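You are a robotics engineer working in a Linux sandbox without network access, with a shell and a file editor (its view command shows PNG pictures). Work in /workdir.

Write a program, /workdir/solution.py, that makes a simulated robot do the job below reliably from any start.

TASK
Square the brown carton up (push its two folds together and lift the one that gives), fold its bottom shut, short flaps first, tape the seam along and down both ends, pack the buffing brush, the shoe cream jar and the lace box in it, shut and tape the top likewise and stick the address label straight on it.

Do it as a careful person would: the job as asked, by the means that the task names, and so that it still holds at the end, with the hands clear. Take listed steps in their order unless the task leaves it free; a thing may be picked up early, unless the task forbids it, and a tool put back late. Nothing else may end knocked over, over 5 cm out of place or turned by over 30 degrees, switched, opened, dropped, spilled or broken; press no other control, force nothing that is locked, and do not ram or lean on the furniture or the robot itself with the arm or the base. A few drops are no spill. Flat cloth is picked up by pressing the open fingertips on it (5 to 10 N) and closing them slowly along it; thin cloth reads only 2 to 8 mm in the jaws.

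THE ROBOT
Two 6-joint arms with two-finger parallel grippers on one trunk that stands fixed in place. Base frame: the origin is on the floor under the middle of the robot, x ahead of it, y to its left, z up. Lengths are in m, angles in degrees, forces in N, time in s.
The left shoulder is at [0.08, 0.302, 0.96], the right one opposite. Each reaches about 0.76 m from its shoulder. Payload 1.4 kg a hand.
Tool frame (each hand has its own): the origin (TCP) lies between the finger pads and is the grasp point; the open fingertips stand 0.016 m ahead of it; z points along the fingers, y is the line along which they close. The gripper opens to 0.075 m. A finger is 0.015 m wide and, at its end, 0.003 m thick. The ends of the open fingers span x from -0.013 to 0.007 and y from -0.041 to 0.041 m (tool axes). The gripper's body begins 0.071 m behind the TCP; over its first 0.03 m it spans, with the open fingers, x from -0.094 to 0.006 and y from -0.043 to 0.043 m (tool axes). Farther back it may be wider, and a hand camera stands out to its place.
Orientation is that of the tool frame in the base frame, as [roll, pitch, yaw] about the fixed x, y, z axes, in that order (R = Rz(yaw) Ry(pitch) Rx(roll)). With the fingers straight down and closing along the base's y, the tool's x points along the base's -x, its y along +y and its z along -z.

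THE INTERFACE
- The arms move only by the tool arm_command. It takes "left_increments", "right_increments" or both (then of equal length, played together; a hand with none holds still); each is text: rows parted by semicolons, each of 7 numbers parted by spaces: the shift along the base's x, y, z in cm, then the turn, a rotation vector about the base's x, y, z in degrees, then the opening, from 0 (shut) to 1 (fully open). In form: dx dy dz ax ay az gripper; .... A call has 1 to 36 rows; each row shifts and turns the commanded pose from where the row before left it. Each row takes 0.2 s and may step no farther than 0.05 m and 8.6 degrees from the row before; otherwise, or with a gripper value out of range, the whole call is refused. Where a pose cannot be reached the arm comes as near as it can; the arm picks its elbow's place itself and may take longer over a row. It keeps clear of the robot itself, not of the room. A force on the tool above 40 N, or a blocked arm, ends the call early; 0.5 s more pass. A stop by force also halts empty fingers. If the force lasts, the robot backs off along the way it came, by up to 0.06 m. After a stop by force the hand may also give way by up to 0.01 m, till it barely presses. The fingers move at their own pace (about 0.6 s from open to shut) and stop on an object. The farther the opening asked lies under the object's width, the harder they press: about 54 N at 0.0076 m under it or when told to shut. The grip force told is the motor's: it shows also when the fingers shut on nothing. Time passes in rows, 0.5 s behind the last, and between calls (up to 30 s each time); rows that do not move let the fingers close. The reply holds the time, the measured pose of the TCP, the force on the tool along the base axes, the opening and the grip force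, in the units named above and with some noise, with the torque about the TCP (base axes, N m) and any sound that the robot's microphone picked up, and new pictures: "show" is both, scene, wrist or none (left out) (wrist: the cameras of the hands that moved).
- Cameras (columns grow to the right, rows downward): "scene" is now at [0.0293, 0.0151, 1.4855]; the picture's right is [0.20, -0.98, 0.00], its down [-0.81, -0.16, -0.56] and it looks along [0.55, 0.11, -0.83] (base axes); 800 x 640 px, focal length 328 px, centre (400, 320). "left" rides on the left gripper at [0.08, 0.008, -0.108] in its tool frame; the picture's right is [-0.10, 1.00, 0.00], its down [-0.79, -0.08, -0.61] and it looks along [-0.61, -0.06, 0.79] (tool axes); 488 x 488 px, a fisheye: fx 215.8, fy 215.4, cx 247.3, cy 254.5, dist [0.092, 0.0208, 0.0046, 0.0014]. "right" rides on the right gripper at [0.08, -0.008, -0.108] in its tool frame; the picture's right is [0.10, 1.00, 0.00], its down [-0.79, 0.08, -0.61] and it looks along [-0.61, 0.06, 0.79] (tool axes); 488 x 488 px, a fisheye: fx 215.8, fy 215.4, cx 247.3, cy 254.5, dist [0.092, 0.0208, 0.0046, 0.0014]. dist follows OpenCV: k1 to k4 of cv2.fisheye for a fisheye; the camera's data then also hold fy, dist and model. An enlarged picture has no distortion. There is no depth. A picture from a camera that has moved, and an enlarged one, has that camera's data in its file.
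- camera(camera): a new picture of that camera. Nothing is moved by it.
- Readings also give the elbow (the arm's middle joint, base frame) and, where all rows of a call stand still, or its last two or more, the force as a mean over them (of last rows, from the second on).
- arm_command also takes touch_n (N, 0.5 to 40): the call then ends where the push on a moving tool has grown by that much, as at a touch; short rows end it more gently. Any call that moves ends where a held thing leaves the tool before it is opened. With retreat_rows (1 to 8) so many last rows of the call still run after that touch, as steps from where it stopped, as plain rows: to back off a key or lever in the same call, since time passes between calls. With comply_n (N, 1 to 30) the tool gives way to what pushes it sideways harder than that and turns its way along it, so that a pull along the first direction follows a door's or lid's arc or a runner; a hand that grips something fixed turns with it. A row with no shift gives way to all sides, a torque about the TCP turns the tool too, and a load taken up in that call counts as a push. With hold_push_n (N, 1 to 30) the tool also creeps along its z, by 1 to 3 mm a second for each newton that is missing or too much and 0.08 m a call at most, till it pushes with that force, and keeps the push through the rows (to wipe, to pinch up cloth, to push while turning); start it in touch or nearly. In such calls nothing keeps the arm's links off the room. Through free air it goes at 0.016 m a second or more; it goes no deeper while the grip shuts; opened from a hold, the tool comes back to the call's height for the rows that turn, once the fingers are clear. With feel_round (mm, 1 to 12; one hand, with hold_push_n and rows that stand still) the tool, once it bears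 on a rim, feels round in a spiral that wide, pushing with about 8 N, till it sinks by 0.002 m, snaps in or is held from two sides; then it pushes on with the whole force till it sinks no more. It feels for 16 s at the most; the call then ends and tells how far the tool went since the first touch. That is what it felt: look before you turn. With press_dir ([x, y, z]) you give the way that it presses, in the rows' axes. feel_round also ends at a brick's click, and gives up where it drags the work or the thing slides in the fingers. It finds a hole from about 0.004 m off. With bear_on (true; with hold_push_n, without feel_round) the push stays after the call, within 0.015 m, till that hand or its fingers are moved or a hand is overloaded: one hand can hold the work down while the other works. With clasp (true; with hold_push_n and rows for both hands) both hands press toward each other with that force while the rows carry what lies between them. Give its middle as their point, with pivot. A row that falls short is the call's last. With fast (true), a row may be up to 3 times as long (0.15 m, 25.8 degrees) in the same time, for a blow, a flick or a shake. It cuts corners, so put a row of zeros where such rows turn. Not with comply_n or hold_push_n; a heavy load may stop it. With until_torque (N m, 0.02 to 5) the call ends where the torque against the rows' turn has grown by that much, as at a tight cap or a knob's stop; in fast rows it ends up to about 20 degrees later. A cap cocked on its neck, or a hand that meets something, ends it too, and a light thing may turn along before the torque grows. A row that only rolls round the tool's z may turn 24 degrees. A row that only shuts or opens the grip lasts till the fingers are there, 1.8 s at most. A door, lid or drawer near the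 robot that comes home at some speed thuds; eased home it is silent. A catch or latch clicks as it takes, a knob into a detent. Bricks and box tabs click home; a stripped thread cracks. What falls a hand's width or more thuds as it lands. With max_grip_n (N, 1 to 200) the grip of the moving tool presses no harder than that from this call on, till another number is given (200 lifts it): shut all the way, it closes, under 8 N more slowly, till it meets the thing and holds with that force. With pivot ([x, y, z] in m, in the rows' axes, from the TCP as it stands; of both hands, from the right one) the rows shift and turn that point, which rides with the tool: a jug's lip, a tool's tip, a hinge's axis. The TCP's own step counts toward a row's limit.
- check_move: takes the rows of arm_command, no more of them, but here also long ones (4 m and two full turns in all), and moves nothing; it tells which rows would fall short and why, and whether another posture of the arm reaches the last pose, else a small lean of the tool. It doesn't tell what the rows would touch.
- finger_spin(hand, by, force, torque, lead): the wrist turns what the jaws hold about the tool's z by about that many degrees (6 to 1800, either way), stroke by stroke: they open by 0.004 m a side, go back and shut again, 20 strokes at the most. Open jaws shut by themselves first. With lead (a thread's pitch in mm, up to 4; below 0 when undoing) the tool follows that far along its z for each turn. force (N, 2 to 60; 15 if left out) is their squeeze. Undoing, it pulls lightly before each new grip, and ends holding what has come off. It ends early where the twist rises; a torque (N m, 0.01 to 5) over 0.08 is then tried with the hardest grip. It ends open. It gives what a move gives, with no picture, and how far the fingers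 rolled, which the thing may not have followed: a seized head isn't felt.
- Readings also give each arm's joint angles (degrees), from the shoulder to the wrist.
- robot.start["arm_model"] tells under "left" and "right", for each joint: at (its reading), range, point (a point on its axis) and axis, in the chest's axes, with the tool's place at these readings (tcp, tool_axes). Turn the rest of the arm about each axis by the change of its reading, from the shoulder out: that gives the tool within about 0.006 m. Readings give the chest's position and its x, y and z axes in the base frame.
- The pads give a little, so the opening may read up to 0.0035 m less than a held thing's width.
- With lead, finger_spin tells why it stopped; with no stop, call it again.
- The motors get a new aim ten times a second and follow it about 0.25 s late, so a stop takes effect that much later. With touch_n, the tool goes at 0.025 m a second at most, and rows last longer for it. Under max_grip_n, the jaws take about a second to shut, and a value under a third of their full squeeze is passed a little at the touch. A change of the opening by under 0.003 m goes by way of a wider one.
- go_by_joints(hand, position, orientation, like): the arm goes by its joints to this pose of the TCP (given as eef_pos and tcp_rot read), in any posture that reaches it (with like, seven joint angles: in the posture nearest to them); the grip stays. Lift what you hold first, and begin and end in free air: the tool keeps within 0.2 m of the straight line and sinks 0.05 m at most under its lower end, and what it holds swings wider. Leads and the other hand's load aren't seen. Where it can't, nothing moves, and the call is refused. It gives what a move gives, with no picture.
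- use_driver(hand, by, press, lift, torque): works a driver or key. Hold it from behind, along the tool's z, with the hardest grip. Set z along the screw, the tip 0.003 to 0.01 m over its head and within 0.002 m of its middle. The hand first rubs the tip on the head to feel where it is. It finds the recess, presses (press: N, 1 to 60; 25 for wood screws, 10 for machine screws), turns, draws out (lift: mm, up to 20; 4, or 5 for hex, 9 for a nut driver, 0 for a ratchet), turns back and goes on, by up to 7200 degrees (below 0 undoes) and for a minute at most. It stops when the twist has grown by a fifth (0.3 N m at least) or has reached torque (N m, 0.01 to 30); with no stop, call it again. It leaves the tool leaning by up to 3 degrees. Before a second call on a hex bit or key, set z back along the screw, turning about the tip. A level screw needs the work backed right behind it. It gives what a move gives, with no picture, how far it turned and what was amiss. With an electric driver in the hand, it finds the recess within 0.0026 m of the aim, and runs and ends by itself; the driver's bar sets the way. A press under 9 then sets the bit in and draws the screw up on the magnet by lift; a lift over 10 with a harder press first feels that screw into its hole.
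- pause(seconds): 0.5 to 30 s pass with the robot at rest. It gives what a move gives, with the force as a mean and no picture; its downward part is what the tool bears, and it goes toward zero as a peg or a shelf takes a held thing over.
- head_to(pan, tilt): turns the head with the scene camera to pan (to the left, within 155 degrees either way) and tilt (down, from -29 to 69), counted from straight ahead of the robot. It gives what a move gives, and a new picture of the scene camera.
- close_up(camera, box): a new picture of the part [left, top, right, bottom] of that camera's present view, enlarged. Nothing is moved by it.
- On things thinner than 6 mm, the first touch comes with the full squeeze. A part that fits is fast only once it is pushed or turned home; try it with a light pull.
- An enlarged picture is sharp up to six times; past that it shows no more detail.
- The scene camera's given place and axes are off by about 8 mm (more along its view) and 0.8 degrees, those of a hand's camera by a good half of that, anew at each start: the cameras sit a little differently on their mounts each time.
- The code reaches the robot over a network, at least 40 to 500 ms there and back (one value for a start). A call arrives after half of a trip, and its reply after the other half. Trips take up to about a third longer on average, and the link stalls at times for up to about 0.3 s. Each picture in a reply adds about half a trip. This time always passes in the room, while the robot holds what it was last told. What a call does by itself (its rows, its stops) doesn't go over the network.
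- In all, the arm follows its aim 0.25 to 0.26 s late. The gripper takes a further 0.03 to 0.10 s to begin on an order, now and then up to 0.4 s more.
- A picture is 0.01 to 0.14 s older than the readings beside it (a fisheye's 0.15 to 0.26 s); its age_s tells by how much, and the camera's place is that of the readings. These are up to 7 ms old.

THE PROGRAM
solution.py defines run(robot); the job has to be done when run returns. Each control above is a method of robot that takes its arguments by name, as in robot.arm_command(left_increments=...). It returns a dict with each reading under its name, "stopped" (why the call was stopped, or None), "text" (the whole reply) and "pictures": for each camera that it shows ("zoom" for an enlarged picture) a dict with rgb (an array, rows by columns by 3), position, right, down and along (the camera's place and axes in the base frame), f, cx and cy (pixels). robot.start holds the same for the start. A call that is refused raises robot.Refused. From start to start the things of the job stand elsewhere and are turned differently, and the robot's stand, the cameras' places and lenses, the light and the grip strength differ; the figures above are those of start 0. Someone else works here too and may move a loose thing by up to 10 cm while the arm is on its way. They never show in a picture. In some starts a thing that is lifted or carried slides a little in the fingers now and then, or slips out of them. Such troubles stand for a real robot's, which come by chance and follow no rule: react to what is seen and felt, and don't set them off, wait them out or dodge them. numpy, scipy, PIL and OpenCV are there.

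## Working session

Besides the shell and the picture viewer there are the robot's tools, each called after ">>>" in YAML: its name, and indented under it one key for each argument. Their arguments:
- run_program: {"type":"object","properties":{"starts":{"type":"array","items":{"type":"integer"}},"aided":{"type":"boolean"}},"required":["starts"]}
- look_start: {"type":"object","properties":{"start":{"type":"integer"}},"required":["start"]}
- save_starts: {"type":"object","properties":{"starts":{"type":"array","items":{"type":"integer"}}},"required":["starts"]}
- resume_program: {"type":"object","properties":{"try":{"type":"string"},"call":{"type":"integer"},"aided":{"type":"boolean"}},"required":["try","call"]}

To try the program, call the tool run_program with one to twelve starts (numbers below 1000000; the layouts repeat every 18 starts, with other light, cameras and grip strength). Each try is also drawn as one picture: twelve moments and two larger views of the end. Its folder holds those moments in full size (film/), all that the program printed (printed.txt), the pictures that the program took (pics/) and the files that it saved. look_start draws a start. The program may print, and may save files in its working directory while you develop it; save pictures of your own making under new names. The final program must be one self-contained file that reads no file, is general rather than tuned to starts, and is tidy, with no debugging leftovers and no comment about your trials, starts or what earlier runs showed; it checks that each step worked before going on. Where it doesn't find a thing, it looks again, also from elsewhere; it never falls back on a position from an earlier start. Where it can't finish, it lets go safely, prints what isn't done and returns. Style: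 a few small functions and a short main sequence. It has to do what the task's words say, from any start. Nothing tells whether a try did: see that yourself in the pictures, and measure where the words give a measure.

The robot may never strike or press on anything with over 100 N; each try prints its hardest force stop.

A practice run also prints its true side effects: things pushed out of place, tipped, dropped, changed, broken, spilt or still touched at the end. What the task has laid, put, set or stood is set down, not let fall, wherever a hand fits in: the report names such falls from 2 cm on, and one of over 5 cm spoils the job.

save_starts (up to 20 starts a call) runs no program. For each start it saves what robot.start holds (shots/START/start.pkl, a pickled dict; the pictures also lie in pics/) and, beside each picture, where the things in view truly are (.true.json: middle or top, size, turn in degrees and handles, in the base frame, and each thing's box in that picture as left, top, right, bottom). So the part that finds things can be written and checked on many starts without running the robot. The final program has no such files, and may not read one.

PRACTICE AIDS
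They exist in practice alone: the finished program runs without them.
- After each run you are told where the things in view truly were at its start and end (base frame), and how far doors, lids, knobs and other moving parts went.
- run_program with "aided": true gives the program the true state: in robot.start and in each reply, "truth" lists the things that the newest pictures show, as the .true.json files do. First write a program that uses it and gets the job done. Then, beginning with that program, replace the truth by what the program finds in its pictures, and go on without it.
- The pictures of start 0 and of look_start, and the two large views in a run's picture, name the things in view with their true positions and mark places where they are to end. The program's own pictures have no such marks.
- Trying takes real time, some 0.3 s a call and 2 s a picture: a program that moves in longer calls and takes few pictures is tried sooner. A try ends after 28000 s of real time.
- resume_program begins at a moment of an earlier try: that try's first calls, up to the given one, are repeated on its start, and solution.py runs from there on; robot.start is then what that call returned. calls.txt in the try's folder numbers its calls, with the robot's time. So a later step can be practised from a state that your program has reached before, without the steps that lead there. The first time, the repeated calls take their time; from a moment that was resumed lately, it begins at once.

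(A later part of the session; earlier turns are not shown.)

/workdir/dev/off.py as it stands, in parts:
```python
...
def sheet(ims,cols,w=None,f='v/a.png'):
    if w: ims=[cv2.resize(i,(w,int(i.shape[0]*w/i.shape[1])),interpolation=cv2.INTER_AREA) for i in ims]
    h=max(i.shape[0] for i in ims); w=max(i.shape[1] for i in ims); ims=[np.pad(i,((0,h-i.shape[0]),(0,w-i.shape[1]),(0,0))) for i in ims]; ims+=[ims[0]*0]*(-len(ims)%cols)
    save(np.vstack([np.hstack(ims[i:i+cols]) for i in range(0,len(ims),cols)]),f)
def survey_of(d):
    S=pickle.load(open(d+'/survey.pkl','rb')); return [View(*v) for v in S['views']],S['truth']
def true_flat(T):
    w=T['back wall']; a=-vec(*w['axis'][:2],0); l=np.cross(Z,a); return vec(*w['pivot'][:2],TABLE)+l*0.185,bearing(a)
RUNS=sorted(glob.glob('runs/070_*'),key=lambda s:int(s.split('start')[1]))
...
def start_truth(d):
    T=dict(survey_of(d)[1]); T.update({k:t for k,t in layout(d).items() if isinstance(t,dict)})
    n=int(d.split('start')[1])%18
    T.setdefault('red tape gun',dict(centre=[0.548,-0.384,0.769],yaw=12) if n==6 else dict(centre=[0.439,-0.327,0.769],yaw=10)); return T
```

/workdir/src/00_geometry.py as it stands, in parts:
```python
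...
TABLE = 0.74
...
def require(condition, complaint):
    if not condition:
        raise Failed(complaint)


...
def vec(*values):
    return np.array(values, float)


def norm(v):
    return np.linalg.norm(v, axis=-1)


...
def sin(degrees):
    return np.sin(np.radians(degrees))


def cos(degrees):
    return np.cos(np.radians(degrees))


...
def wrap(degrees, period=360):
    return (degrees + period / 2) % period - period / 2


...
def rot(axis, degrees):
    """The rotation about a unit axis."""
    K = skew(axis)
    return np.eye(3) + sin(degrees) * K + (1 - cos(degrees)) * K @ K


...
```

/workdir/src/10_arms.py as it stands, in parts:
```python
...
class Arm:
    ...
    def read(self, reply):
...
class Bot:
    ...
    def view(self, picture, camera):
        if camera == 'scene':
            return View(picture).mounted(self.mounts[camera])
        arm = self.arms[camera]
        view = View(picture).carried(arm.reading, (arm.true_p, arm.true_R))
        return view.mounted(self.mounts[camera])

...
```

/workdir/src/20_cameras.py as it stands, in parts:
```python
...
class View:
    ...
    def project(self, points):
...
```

View /workdir/v/a.png

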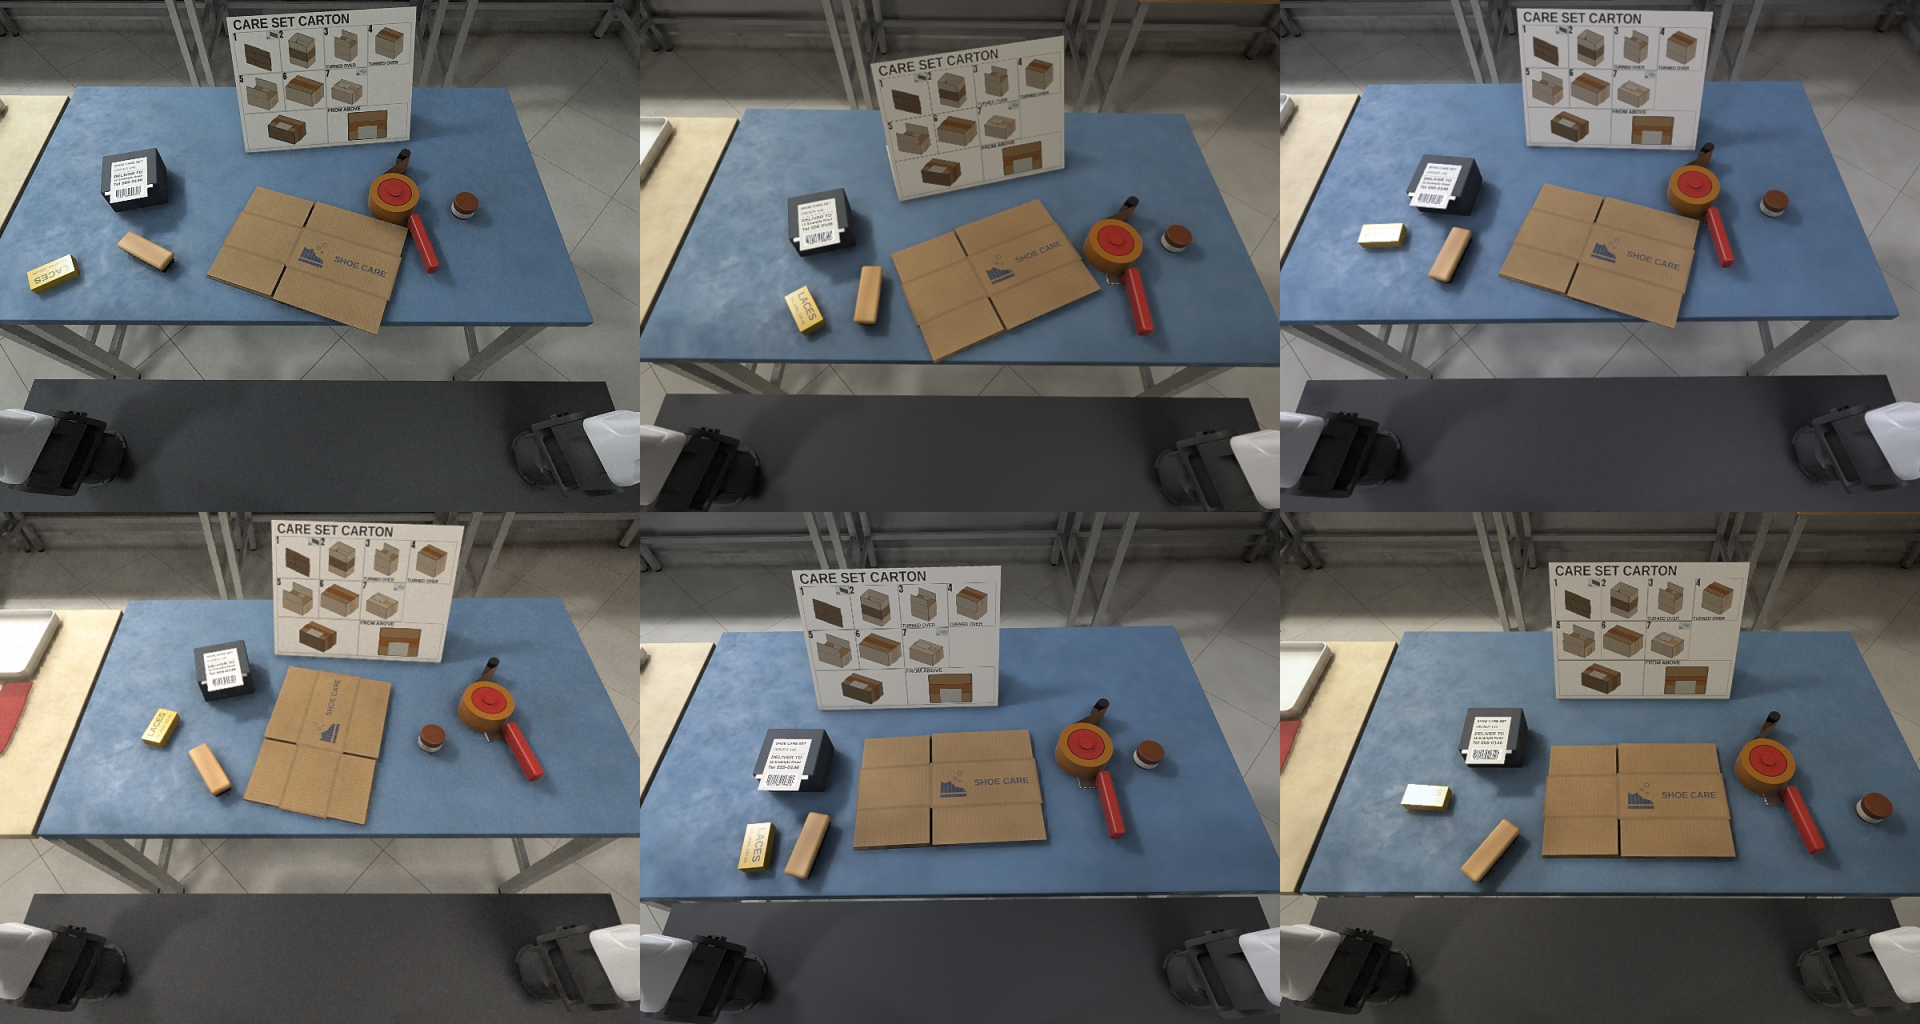

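```bash
cd /workdir; cat > /tmp/a.py <<'E'
exec(open('/workdir/dev/off.py').read())
ims=[]
for d in RUNS[6:9]:
    V,T=survey_of(d); ims+=[V[3].rgb,V[2].rgb]
sheet(ims,2,700)
E
python3 /tmp/a.py; ls runs/063_start14/pics/*.png | wc -l; ls runs/06[0-9]_start14/pics/*zoom.png runs/05[0-9]_start14/pics/*zoom.png | tr '\n' ' '
```

```text
46
runs/050_start14/pics/188_zoom.png runs/051_start14/pics/215_zoom.png runs/051_start14/pics/218_zoom.png runs/051_start14/pics/221_zoom.png runs/051_start14/pics/224_zoom.png runs/051_start14/pics/228_zoom.png runs/051_start14/pics/231_zoom.png runs/051_start14/pics/234_zoom.png runs/051_start14/pics/237_zoom.png runs/051_start14/pics/240_zoom.png runs/051_start14/pics/243_zoom.png runs/051_start14/pics/246_zoom.png runs/051_start14/pics/249_zoom.png runs/052_start14/pics/232_zoom.png runs/052_start14/pics/241_zoom.png runs/052_start14/pics/252_zoom.png runs/054_start14/pics/233_zoom.png runs/054_start14/pics/243_zoom.png runs/054_start14/pics/251_zoom.png runs/054_start14/pics/263_zoom.png runs/055_start14/pics/247_zoom.png runs/055_start14/pics/264_zoom.png runs/055_start14/pics/282_zoom.png runs/055_start14/pics/296_zoom.png runs/055_start14/pics/301_zoom.png runs/055_start14/pics/304_zoom.png runs/057_start14/pics/243_zoom.png runs/057_start14/pics/259_zoom.png runs/057_start14/pics/275_zoom.png runs/057_start14/pics/289_zoom.png runs/057_start14/pics/294_zoom.png runs/057_start14/pics/297_zoom.png runs/058_start14/pics/186_zoom.png runs/058_start14/pics/235_zoom.png runs/059_start14/pics/188_zoom.png runs/059_start14/pics/214_zoom.png runs/060_start14/pics/200_zoom.png runs/061_start14/pics/200_zoom.png runs/061_start14/pics/244_zoom.png runs/061_start14/pics/261_zoom.png runs/061_start14/pics/279_zoom.png runs/061_start14/pics/297_zoom.png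 runs/061_start14/pics/299_zoom.png runs/062_start14/pics/309_zoom.png runs/063_start14/pics/200_zoom.png runs/063_start14/pics/237_zoom.png runs/063_start14/pics/248_zoom.png runs/063_start14/pics/258_zoom.png runs/063_start14/pics/268_zoom.png runs/064_start14/pics/004_zoom.png runs/064_start14/pics/009_zoom.png runs/064_start14/pics/012_zoom.png runs/066_start14/pics/346_zoom.png runs/066_start14/pics/369_zoom.png runs/066_start14/pics/392_zoom.png runs/067_start14/pics/397_zoom.png runs/067_start14/pics/484_zoom.png runs/067_start14/pics/589_zoom.png runs/067_start14/pics/604_zoom.png runs/068_start14/pics/003_zoom.png runs/068_start14/pics/004_zoom.png runs/068_start14/pics/009_zoom.png runs/068_start14/pics/012_zoom.png runs/069_start14/pics/014_zoom.png runs/069_start14/pics/016_zoom.png runs/069_start14/pics/020_zoom.png runs/069_start14/pics/022_zoom.png runs/069_start14/pics/025_zoom.png runs/069_start14/pics/027_zoom.png runs/069_start14/pics/030_zoom.png runs/069_start14/pics/032_zoom.png runs/069_start14/pics/035_zoom.png runs/069_start14/pics/037_zoom.png runs/069_start14/pics/040_zoom.png runs/069_start14/pics/042_zoom.png runs/069_start14/pics/046_zoom.png runs/069_start14/pics/048_zoom.png runs/069_start14/pics/051_zoom.png runs/069_start14/pics/053_zoom.png runs/069_start14/pics/056_zoom.png runs/069_start14/pics/058_zoom.png runs/069_start14/pics/061_zoom.png runs/069_start14/pics/063_zoom.png runs/069_start14/pics/066_zoom.png runs/069_start14/pics/068_zoom.png runs/069_start14/pics/071_zoom.png runs/069_start14/pics/073_zoom.png runs/069_start14/pics/076_zoom.png runs/069_start14/pics/078_zoom.png runs/069_start14/pics/081_zoom.png runs/069_start14/pics/083_zoom.png 
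```

View /workdir/v/a.png

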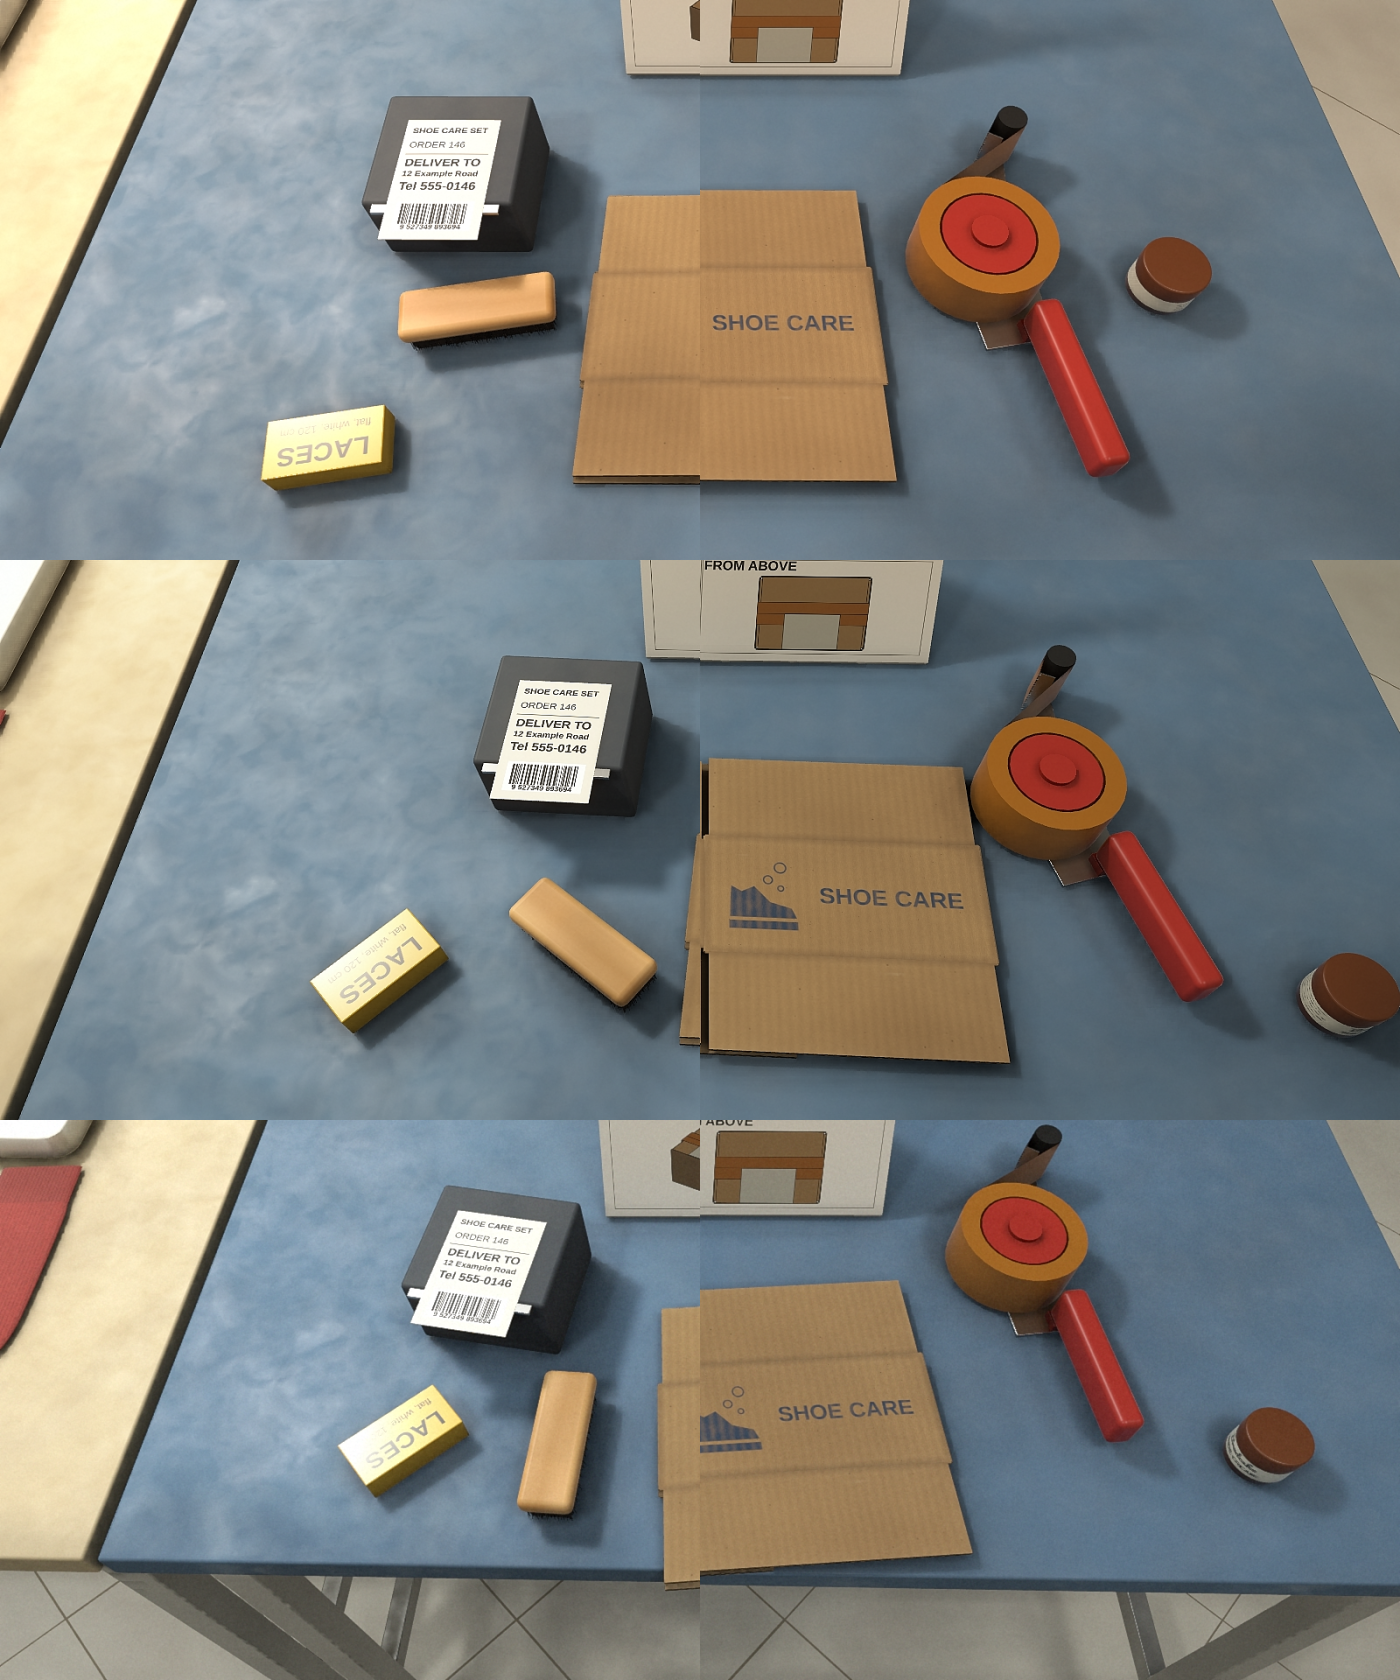

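```bash
cd /workdir; cat > src/30_find.py <<'E'


# ---------------------------------------------------------------- finding things

def block(length, width, low, high, x=0, y=0):
    return np.array(list(product((x - length / 2, x + length / 2), (y - width / 2, y + width / 2),
                                 (low, high))))


def disc(radius, low, high, x=0, y=0):
    return np.array([(x + radius * cos(a), y + radius * sin(a), z)
                     for a in range(0, 360, 15) for z in (low, high)])


class Place(namedtuple('Place', 'x y yaw')):
    """Where a thing stands on the table."""

    @property
    def axes(self):
        return rot(Z, self.yaw)

    def at(self, x=0, y=0, z=0):
        """A point given in the thing's own axes, z from the table up."""
        return self.placed(vec(x, y, z))

    def placed(self, points):
        return vec(self.x, self.y, TABLE) + points @ self.axes.T


# A thing's parts are those that have its colour; it looks the same after a turn by its period.
Thing = namedtuple('Thing', 'name colour parts period')
FLAT = Thing('flat carton', 'card', [block(0.254, 0.364, 0.004, 0.0125)], 180)
BRUSH = Thing('buffing brush', 'card', [block(0.118, 0.04, 0.018, 0.033)], 180)
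JAR = Thing('shoe cream jar', 'lid', [disc(0.026, 0.028, 0.041)], 10)
LACES = Thing('lace box', 'yellow', [block(0.085, 0.045, 0, 0.024)], 180)
LABEL = Thing('address label', 'white', [block(0.114, 0.076, 0.075, 0.075)], 180)
GUN = Thing('tape gun', 'red', [disc(0.038, 0.056, 0.056, 0.037, 0.0085),
                                block(0.12, 0.028, 0.012, 0.044, -0.085, -0.036)], 360)


def colours(view):
    """Masks of the colours that matter, with the table's blue as the measure of the light."""
    rgb = cv2.GaussianBlur(view.rgb, (0, 0), 0.8).astype(np.float32)
    r, g, b = cv2.split(rgb)
    bluish = (b > 1.15 * r) & (b > 1.02 * g) & (g > 1.05 * r) & (g > 40)
    require(bluish.sum() > 500, 'the table is not in view')
    balanced = rgb * np.float32(vec(0.8, 1, 1.2) / np.median(rgb[bluish], 0))
    hue, sat, value = cv2.split(cv2.cvtColor(balanced, cv2.COLOR_RGB2HSV))
    hue = wrap(hue - 60) + 60
    glaring = rgb.min(2) > 225
    pale = (sat < 0.25) & (value > 1.6) & (hue < 150) | glaring
    masks = dict(table=(hue > 170) & (sat > 0.1) & (value > 0.4) & ~glaring,
                 card=(hue > 22) & (hue < 48) & (sat > 0.2) & (sat < 0.6) & (value > 0.25),
                 lid=(hue > 11) & (hue < 28) & (sat > 0.4),
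                 red=(abs(hue) < 11) & (sat > 0.35),
                 roll=(hue > 20) & (hue < 42) & (sat > 0.58),
                 yellow=(hue > 42) & (hue < 70) & (sat > 0.25) | pale,
                 white=pale)
    return {name: np.float32(mask) for name, mask in masks.items()}


def from_above(view, image, height, cell):
    """A picture redrawn as the plan of a level plane, and the place of each cell."""
    x, y = np.meshgrid(np.arange(0.1, 0.9, cell), np.arange(-0.75, 0.75, cell), indexing='ij')
    points = np.dstack([x, y, np.full_like(x, TABLE + height)])
    pixels = np.float32(view.project(points))
    pixels[(points - view.position) @ view.axes[:, 2] < 0.02] = -1
    return cv2.remap(image, pixels, None, cv2.INTER_LINEAR), points


def filled(outlines, shape):
    mask = np.zeros(shape, np.uint8)
    for outline in outlines:
        cv2.fillConvexPoly(mask, cv2.convexHull(np.int32(outline * 16)), 1, shift=4)
    return mask


def search(view, seen, thing, cell=0.004):
    """The place where the thing's outline best matches a patch of its colour that stands alone."""
    height = np.mean([part[:, 2].max() for part in thing.parts])
    plan, points = from_above(view, seen[thing.colour] - 0.4 * seen['table'], height, cell)
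    reach = int(norm(np.vstack(thing.parts)[:, :2]).max() / cell) + 6
    best = -np.inf, None
    for yaw in range(-thing.period // 2, thing.period // 2, 10):
        inside = filled([(part @ rot(Z, yaw).T)[:, 1::-1] / cell + reach for part in thing.parts],
                        (2 * reach + 1,) * 2)
        rim = cv2.dilate(inside, np.ones((9, 9))) - cv2.dilate(inside, np.ones((3, 3)))
        score = cv2.filter2D(plan, -1, inside / inside.sum() - 0.7 * rim / rim.sum(),
                             borderType=cv2.BORDER_CONSTANT)
        if score.max() > best[0]:
            best = score.max(), Place(*points.reshape(-1, 3)[score.argmax(), :2], yaw)
    return best[1]


def covered(view, image, parts):
    """The sum of an image over the outline of convex parts, and that outline's area."""
    outlines = [view.project(part) for part in parts]
    corners = np.vstack(outlines)
    (left, top), (right, bottom) = np.int32(np.clip([corners.min(0), corners.max(0) + 2], 0,
                                                    view.size))
    patch = image[top:bottom, left:right]
    if not patch.size:
        return 0, 1
    mask = filled([outline - (left, top) for outline in outlines], patch.shape)
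    area = cv2.countNonZero(mask)
    return cv2.mean(patch, mask)[0] * area, max(area, 1)


def climb(score, start, steps, rounds=5):
    """Goes uphill from the start, one number or two at a time, in ever shorter steps."""
    x, best = vec(*start), score(start)
    single = np.diag(steps)[np.flatnonzero(steps)]
    moves = [*single, *(a + s * b for i, a in enumerate(single[:3]) for b in single[:i]
                        for s in (1, -1))]
    for scale in 0.5 ** np.arange(rounds):
        better = True
        while better:
            better = False
            for move, sign in product(moves, (scale, -scale)):
                while (value := score(x + sign * move)) > best:
                    x, best, better = x + sign * move, value, True
    return x


def fit(view, seen, colour, shape, start, steps):
    """The numbers for which a shape covers most of its colour and least of the table.

    Also gives the shares of its outline that then show the colour and the table.
    """
    evidence = seen[colour] - seen['table']
    x = climb(lambda x: covered(view, evidence, shape(x))[0], start, steps)
    return x, *(np.divide(*covered(view, seen[name], shape(x))) for name in (colour, 'table'))


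def locate(view, thing, near=None):
    """The thing's place in a view, or None. Without a place to start from, all is searched."""
    seen = colours(view)
    x, shown, bare = fit(view, seen, thing.colour,
                         lambda x: [Place(*x).placed(part) for part in thing.parts],
                         near or search(view, seen, thing), (0.006, 0.006, 4 * (thing is not JAR)))
    return Place(*x), shown, bare
E
cat > /tmp/a.py <<'E'
exec(open('/workdir/dev/off.py').read())
ims=[]; names={FLAT.name:None,BRUSH.name:'buffing brush',JAR.name:'shoe cream jar',LACES.name:'lace box',LABEL.name:'address label',GUN.name:'red tape gun'}
def draw(im,v,parts,c=(0,255,0)):
    for p in parts: cv2.polylines(im,[cv2.convexHull(np.int32(v.project(p)*16))],True,c,1,cv2.LINE_AA,4)
for d in RUNS:
    V,T0=survey_of(d); T=start_truth(d); im=V[1].rgb.copy(); out=[]; t0=time.time()
    for th in(FLAT,BRUSH,JAR,LACES,LABEL,GUN):
        pl,s,b=locate(V[1],th); draw(im,V[1],[pl.placed(p) for p in th.parts])
        if th is FLAT: c,yaw=true_flat(T0) if 'back wall' in T0 else (np.zeros(3),0)
        else: t=T[names[th.name]]; c,yaw=t['centre'],t['yaw']+90*(th is LABEL)
        out.append('%s %3.0f %3.0f %3.0f %.2f %.2f'%(th.name[:4],(pl.x-c[0])*1e3,(pl.y-c[1])*1e3,wrap(pl.yaw-yaw,th.period)*(th is not JAR),s,b))
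    print(d[-2:],' | '.join(out),'%.1f'%(time.time()-t0)); ims.append(im[:420])
sheet(ims,3,640)
E
python3 /tmp/a.py
```

```text
t0 flat 446  22 -20 0.97 0.01 | buff   1  11   0 0.94 0.00 | shoe  -2  -4  -0 0.84 0.00 | lace   2  17  -1 0.97 0.00 | addr   6  11  -0 0.81 0.00 | tape  -3   8  -5 0.82 0.07 1.0
t1 flat 434 -66  25 0.98 0.00 | buff   3   7   0 0.99 0.00 | shoe  11 -15   0 0.87 0.00 | lace   2  12   0 0.99 0.00 | addr   9  12   1 0.79 0.00 | tape   7  -2  -4 0.82 0.07 0.9
t3 flat 450  -8 -18 0.98 0.00 | buff   3  15   0 0.97 0.00 | shoe   3  -3  -0 0.82 0.00 | lace   5  21  -0 0.97 0.00 | addr   9  17   0 0.94 0.00 | tape   3  10  -4 0.80 0.06 1.1
t6 flat 518   5  77 0.98 0.00 | buff   4  17   0 0.98 0.00 | shoe   4   1  -0 0.82 0.00 | lace  10  22   0 0.96 0.00 | addr -312 361   6 0.97 0.00 | tape   1   7  -4 0.81 0.06 1.3
t7 flat 415  29   2 0.97 0.01 | buff   2   2  -0 0.97 0.00 | shoe   3  -5  -0 0.84 0.00 | lace   2   3  -0 0.88 0.00 | addr   3   4  -0 0.96 0.00 | tape   2   5  -5 0.80 0.08 1.4
10 flat 375 -68  -0 0.96 0.01 | buff -10   1  -0 0.96 0.00 | shoe -15  -3  -0 0.85 0.00 | lace -10  -1   2 0.82 0.02 | addr 189 474   0 0.94 0.00 | tape -15   5  -4 0.80 0.08 1.8
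12 flat 386 -15   0 0.96 0.01 | buff   0   3  -0 0.95 0.00 | shoe   0  -1   0 0.85 0.00 | lace  -2   5  -1 0.91 0.01 | addr -66 319  12 0.99 0.00 | tape  -2   8  -5 0.80 0.08 1.7
13 flat 385 -102  -3 0.96 0.01 | buff  -6   2  -0 0.96 0.00 | shoe  -8  -1  -0 0.87 0.00 | lace  -6   4   1 0.94 0.00 | addr -110 382 -86 1.00 0.00 | tape -10   6  -6 0.82 0.08 1.6
14 flat 423 -87   6 0.97 0.00 | buff   2   9   0 0.97 0.00 | shoe  -2   8   0 0.82 0.01 | lace   2  11   1 0.95 0.00 | addr   4   9  -0 0.76 0.00 | tape   0  16  -4 0.79 0.07 1.4
15 flat 524  44  65 0.97 0.00 | buff  -6  10   1 0.95 0.00 | shoe  -4   1  -0 0.81 0.00 | lace  -6  12   1 0.86 0.00 | addr  -4  10   2 0.98 0.00 | tape  -4  13  -4 0.79 0.07 1.5
16 flat 474 -72   1 0.96 0.01 | buff  -5   2  -0 0.93 0.01 | shoe  -7  -2  -0 0.83 0.00 | lace  -4   1  -1 0.90 0.01 | addr  -3   1   1 0.74 0.00 | tape  -8   8  -5 0.79 0.08 2.0
17 flat 392 -22   6 0.97 0.01 | buff  -3   6   2 0.93 0.00 | shoe   1   0   0 0.85 0.00 | lace  -3   7   0 0.88 0.00 | addr  -1   8  -0 0.79 0.00 | tape  -2   9  -6 0.81 0.08 1.2
```

View /workdir/v/a.png

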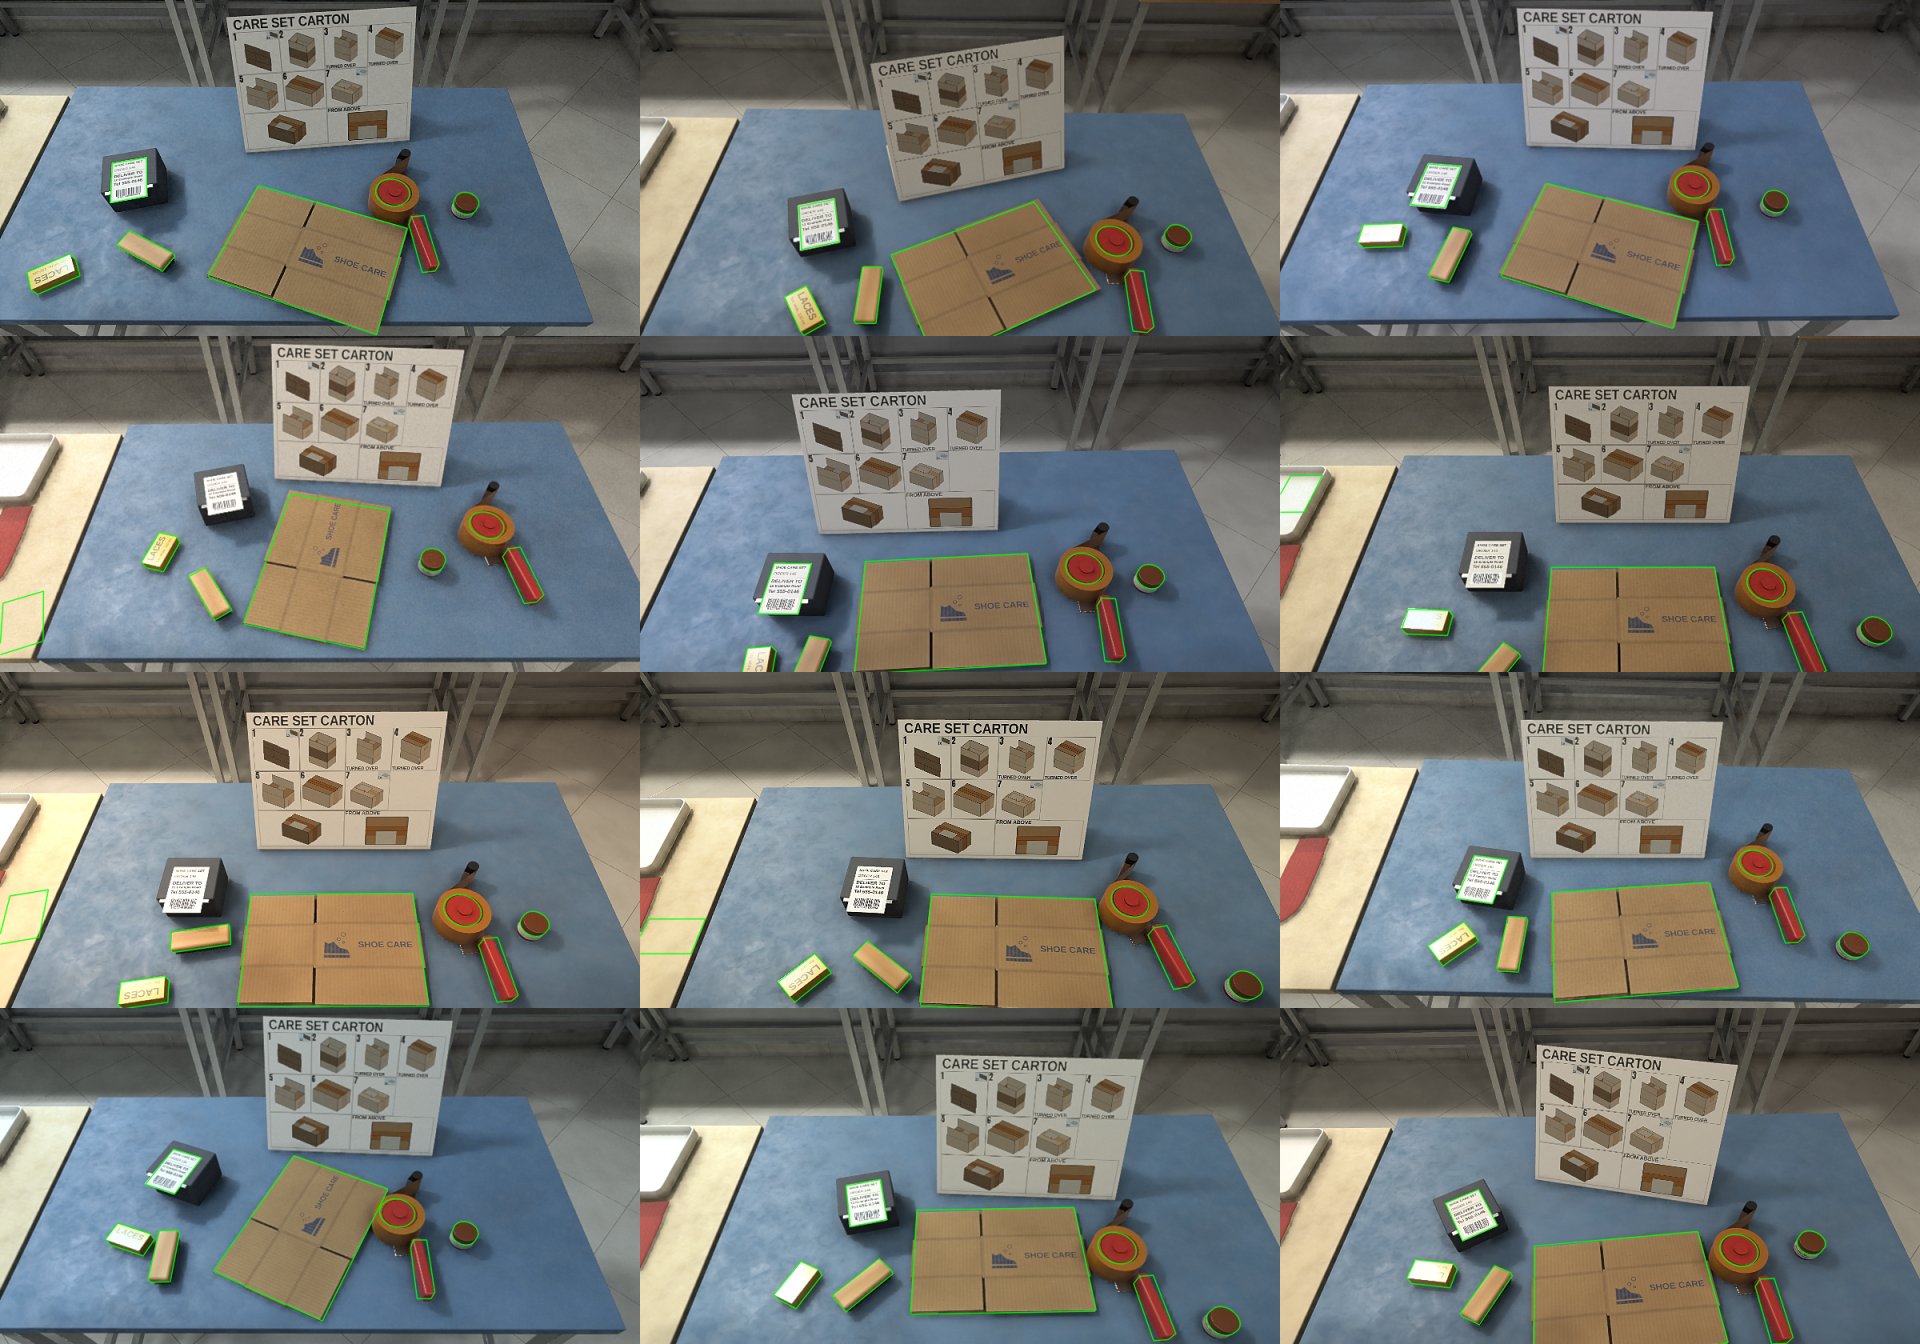

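```bash
cd /workdir; cat > /tmp/a.py <<'E'
exec(open('/workdir/dev/off.py').read())
good=[d for d in RUNS if int(d.split('start')[1]) in (7,10,12,13,14,16,17)]
data=[]
for d in good:
    V,T0=survey_of(d); T=start_truth(d); data.append((V,[colours(v) for v in V],T))
# gun dims, with pose fixed by truth + offset of jar
def gun(x): return [disc(x[0],x[1],x[1],x[2],x[3]),block(x[4],x[5],0.029-x[6],0.029+x[6],x[7],x[8])]
offs=[]
for V,S,T in data:
    t=T['shoe cream jar']; pl,s,b=locate(V[2],JAR,Place(*t['centre'][:2],0)); offs.append(vec(pl.x,pl.y)-t['centre'][:2]); print(offs[-1],s,b)
def ev(S,c): return 2*S[c]-1
E=[ev(S[2],'red') for V,S,T in data]
def total(x):
    s=0
    for (V,S,T),o,e in zip(data,offs,E):
        t=T['red tape gun']; pl=Place(*(t['centre'][:2]+o),t['yaw']); s+=covered(V[2],e,[pl.placed(p) for p in gun(x)])[0]
    return s
x=climb(total,(0.034,0.056,0.037,0.0085,0.11,0.028,0.016,-0.095,-0.018),[0.002]*9,3); print('gun',x)
for th,k,name in((BRUSH,3,'buffing brush'),(LACES,3,'lace box'),(JAR,2,'shoe cream jar'),(LABEL,3,'address label')):
    rows=[]
    for V,S,T in data:
        t=T[name]; pl,s,b=locate(V[k],th,Place(*t['centre'][:2],t['yaw']+90*(th is LABEL))); e=ev(S[k],th.colour); P=th.parts[0]; lo,hi=P[:,2].min(),P[:,2].max()
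        def shape(x): return [Place(*x[:3]).placed(disc(x[3]/2,x[5],hi) if th is JAR else block(x[3],x[4],x[5],hi))]
        x=climb(lambda x:covered(V[k],e,shape(x))[0],(*pl,np.ptp(P[:,0]),np.ptp(P[:,1]),lo),(0.002,0.002,1,0.002,0.002,0.002*(th is not LABEL)),4); rows.append(np.r_[(x[:2]-t['centre'][:2]),x[3:]]*1e3)
    print(name); print(np.array(rows).round(1))
V,S,T=data[1]; sheet([np.uint8(np.dstack([S[k][a] for a in c])*255) for k in (2,3) for c in (('red','roll','table'),('card','lid','table'),('yellow','white','table'))],3,600)
E
python3 /tmp/a.py
```

```text
[ 0.003  -0.0049] 0.9251016477637491 0.00021399529210357372
[-0.0139 -0.0049] 0.9241554054054054 0.0018581081081081082
[-0.0004 -0.0015] 0.922968624296058 0.0014078841512469831
[-0.0079 -0.0019] 0.9399174438159302 0.0016817000458645467
[0.     0.0052] 0.9102539251792983 0.0025198681915099825
[-0.0071 -0.0019] 0.9213672593500918 0.0007664009809932556
[0.0007 0.0008] 0.9303461456784881 0.0006370779358674878
gun [ 0.0365  0.0555  0.037   0.0105  0.128   0.0185  0.015  -0.086  -0.018 ]
buffing brush
[[  3.3   1.9 114.5  38.2  18.2]
 [ -9.6   0.5 119.2  38.5  18.5]
 [ -0.1   3.3 117.2  37.   17.5]
 [ -5.2   2.5 116.   38.8  17.5]
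 [  1.9   9.4 117.2  39.8  19. ]
 [ -3.9   1.6 117.   36.5  16.2]
 [ -3.    5.6 117.5  39.   20. ]]
lace box
[[ 1.6  3.4 84.  43.5 -1. ]
 [-9.7 -0.6 85.  44.   2.8]
 [-1.6  4.2 84.2 44.2  1.8]
 [-4.6  4.6 85.  42.2 -2. ]
 [ 2.8 10.7 84.2 43.  -0.5]
 [-4.5  1.1 83.  44.   0.2]
 [-3.   7.7 83.5 42.5 -1.5]]
shoe cream jar
[[  3.4  -5.4  50.   52.   27. ]
 [-14.1  -5.4  50.   52.   26.8]
 [ -0.4  -1.6  50.5  52.   28. ]
 [ -7.6  -2.1  51.   52.   27.8]
 [  0.1   5.   49.5  52.   27. ]
 [ -7.1  -2.4  50.   52.   27.5]
 [  0.4   0.8  50.5  52.   28. ]]
address label
[[  3.4   4.1 113.5  75.   75. ]
 [  0.5   5.4  -0.   -0.   75. ]
 [  0.5   4.1 112.5  75.   75. ]
 [ -2.3  14.6 112.5  50.5  75. ]
 [  3.7  10.5 113.8  75.5  75. ]
 [ -3.1   1.1 113.2  74.8  75. ]
 [ -4.   14.   -0.   -0.   75. ]]
```

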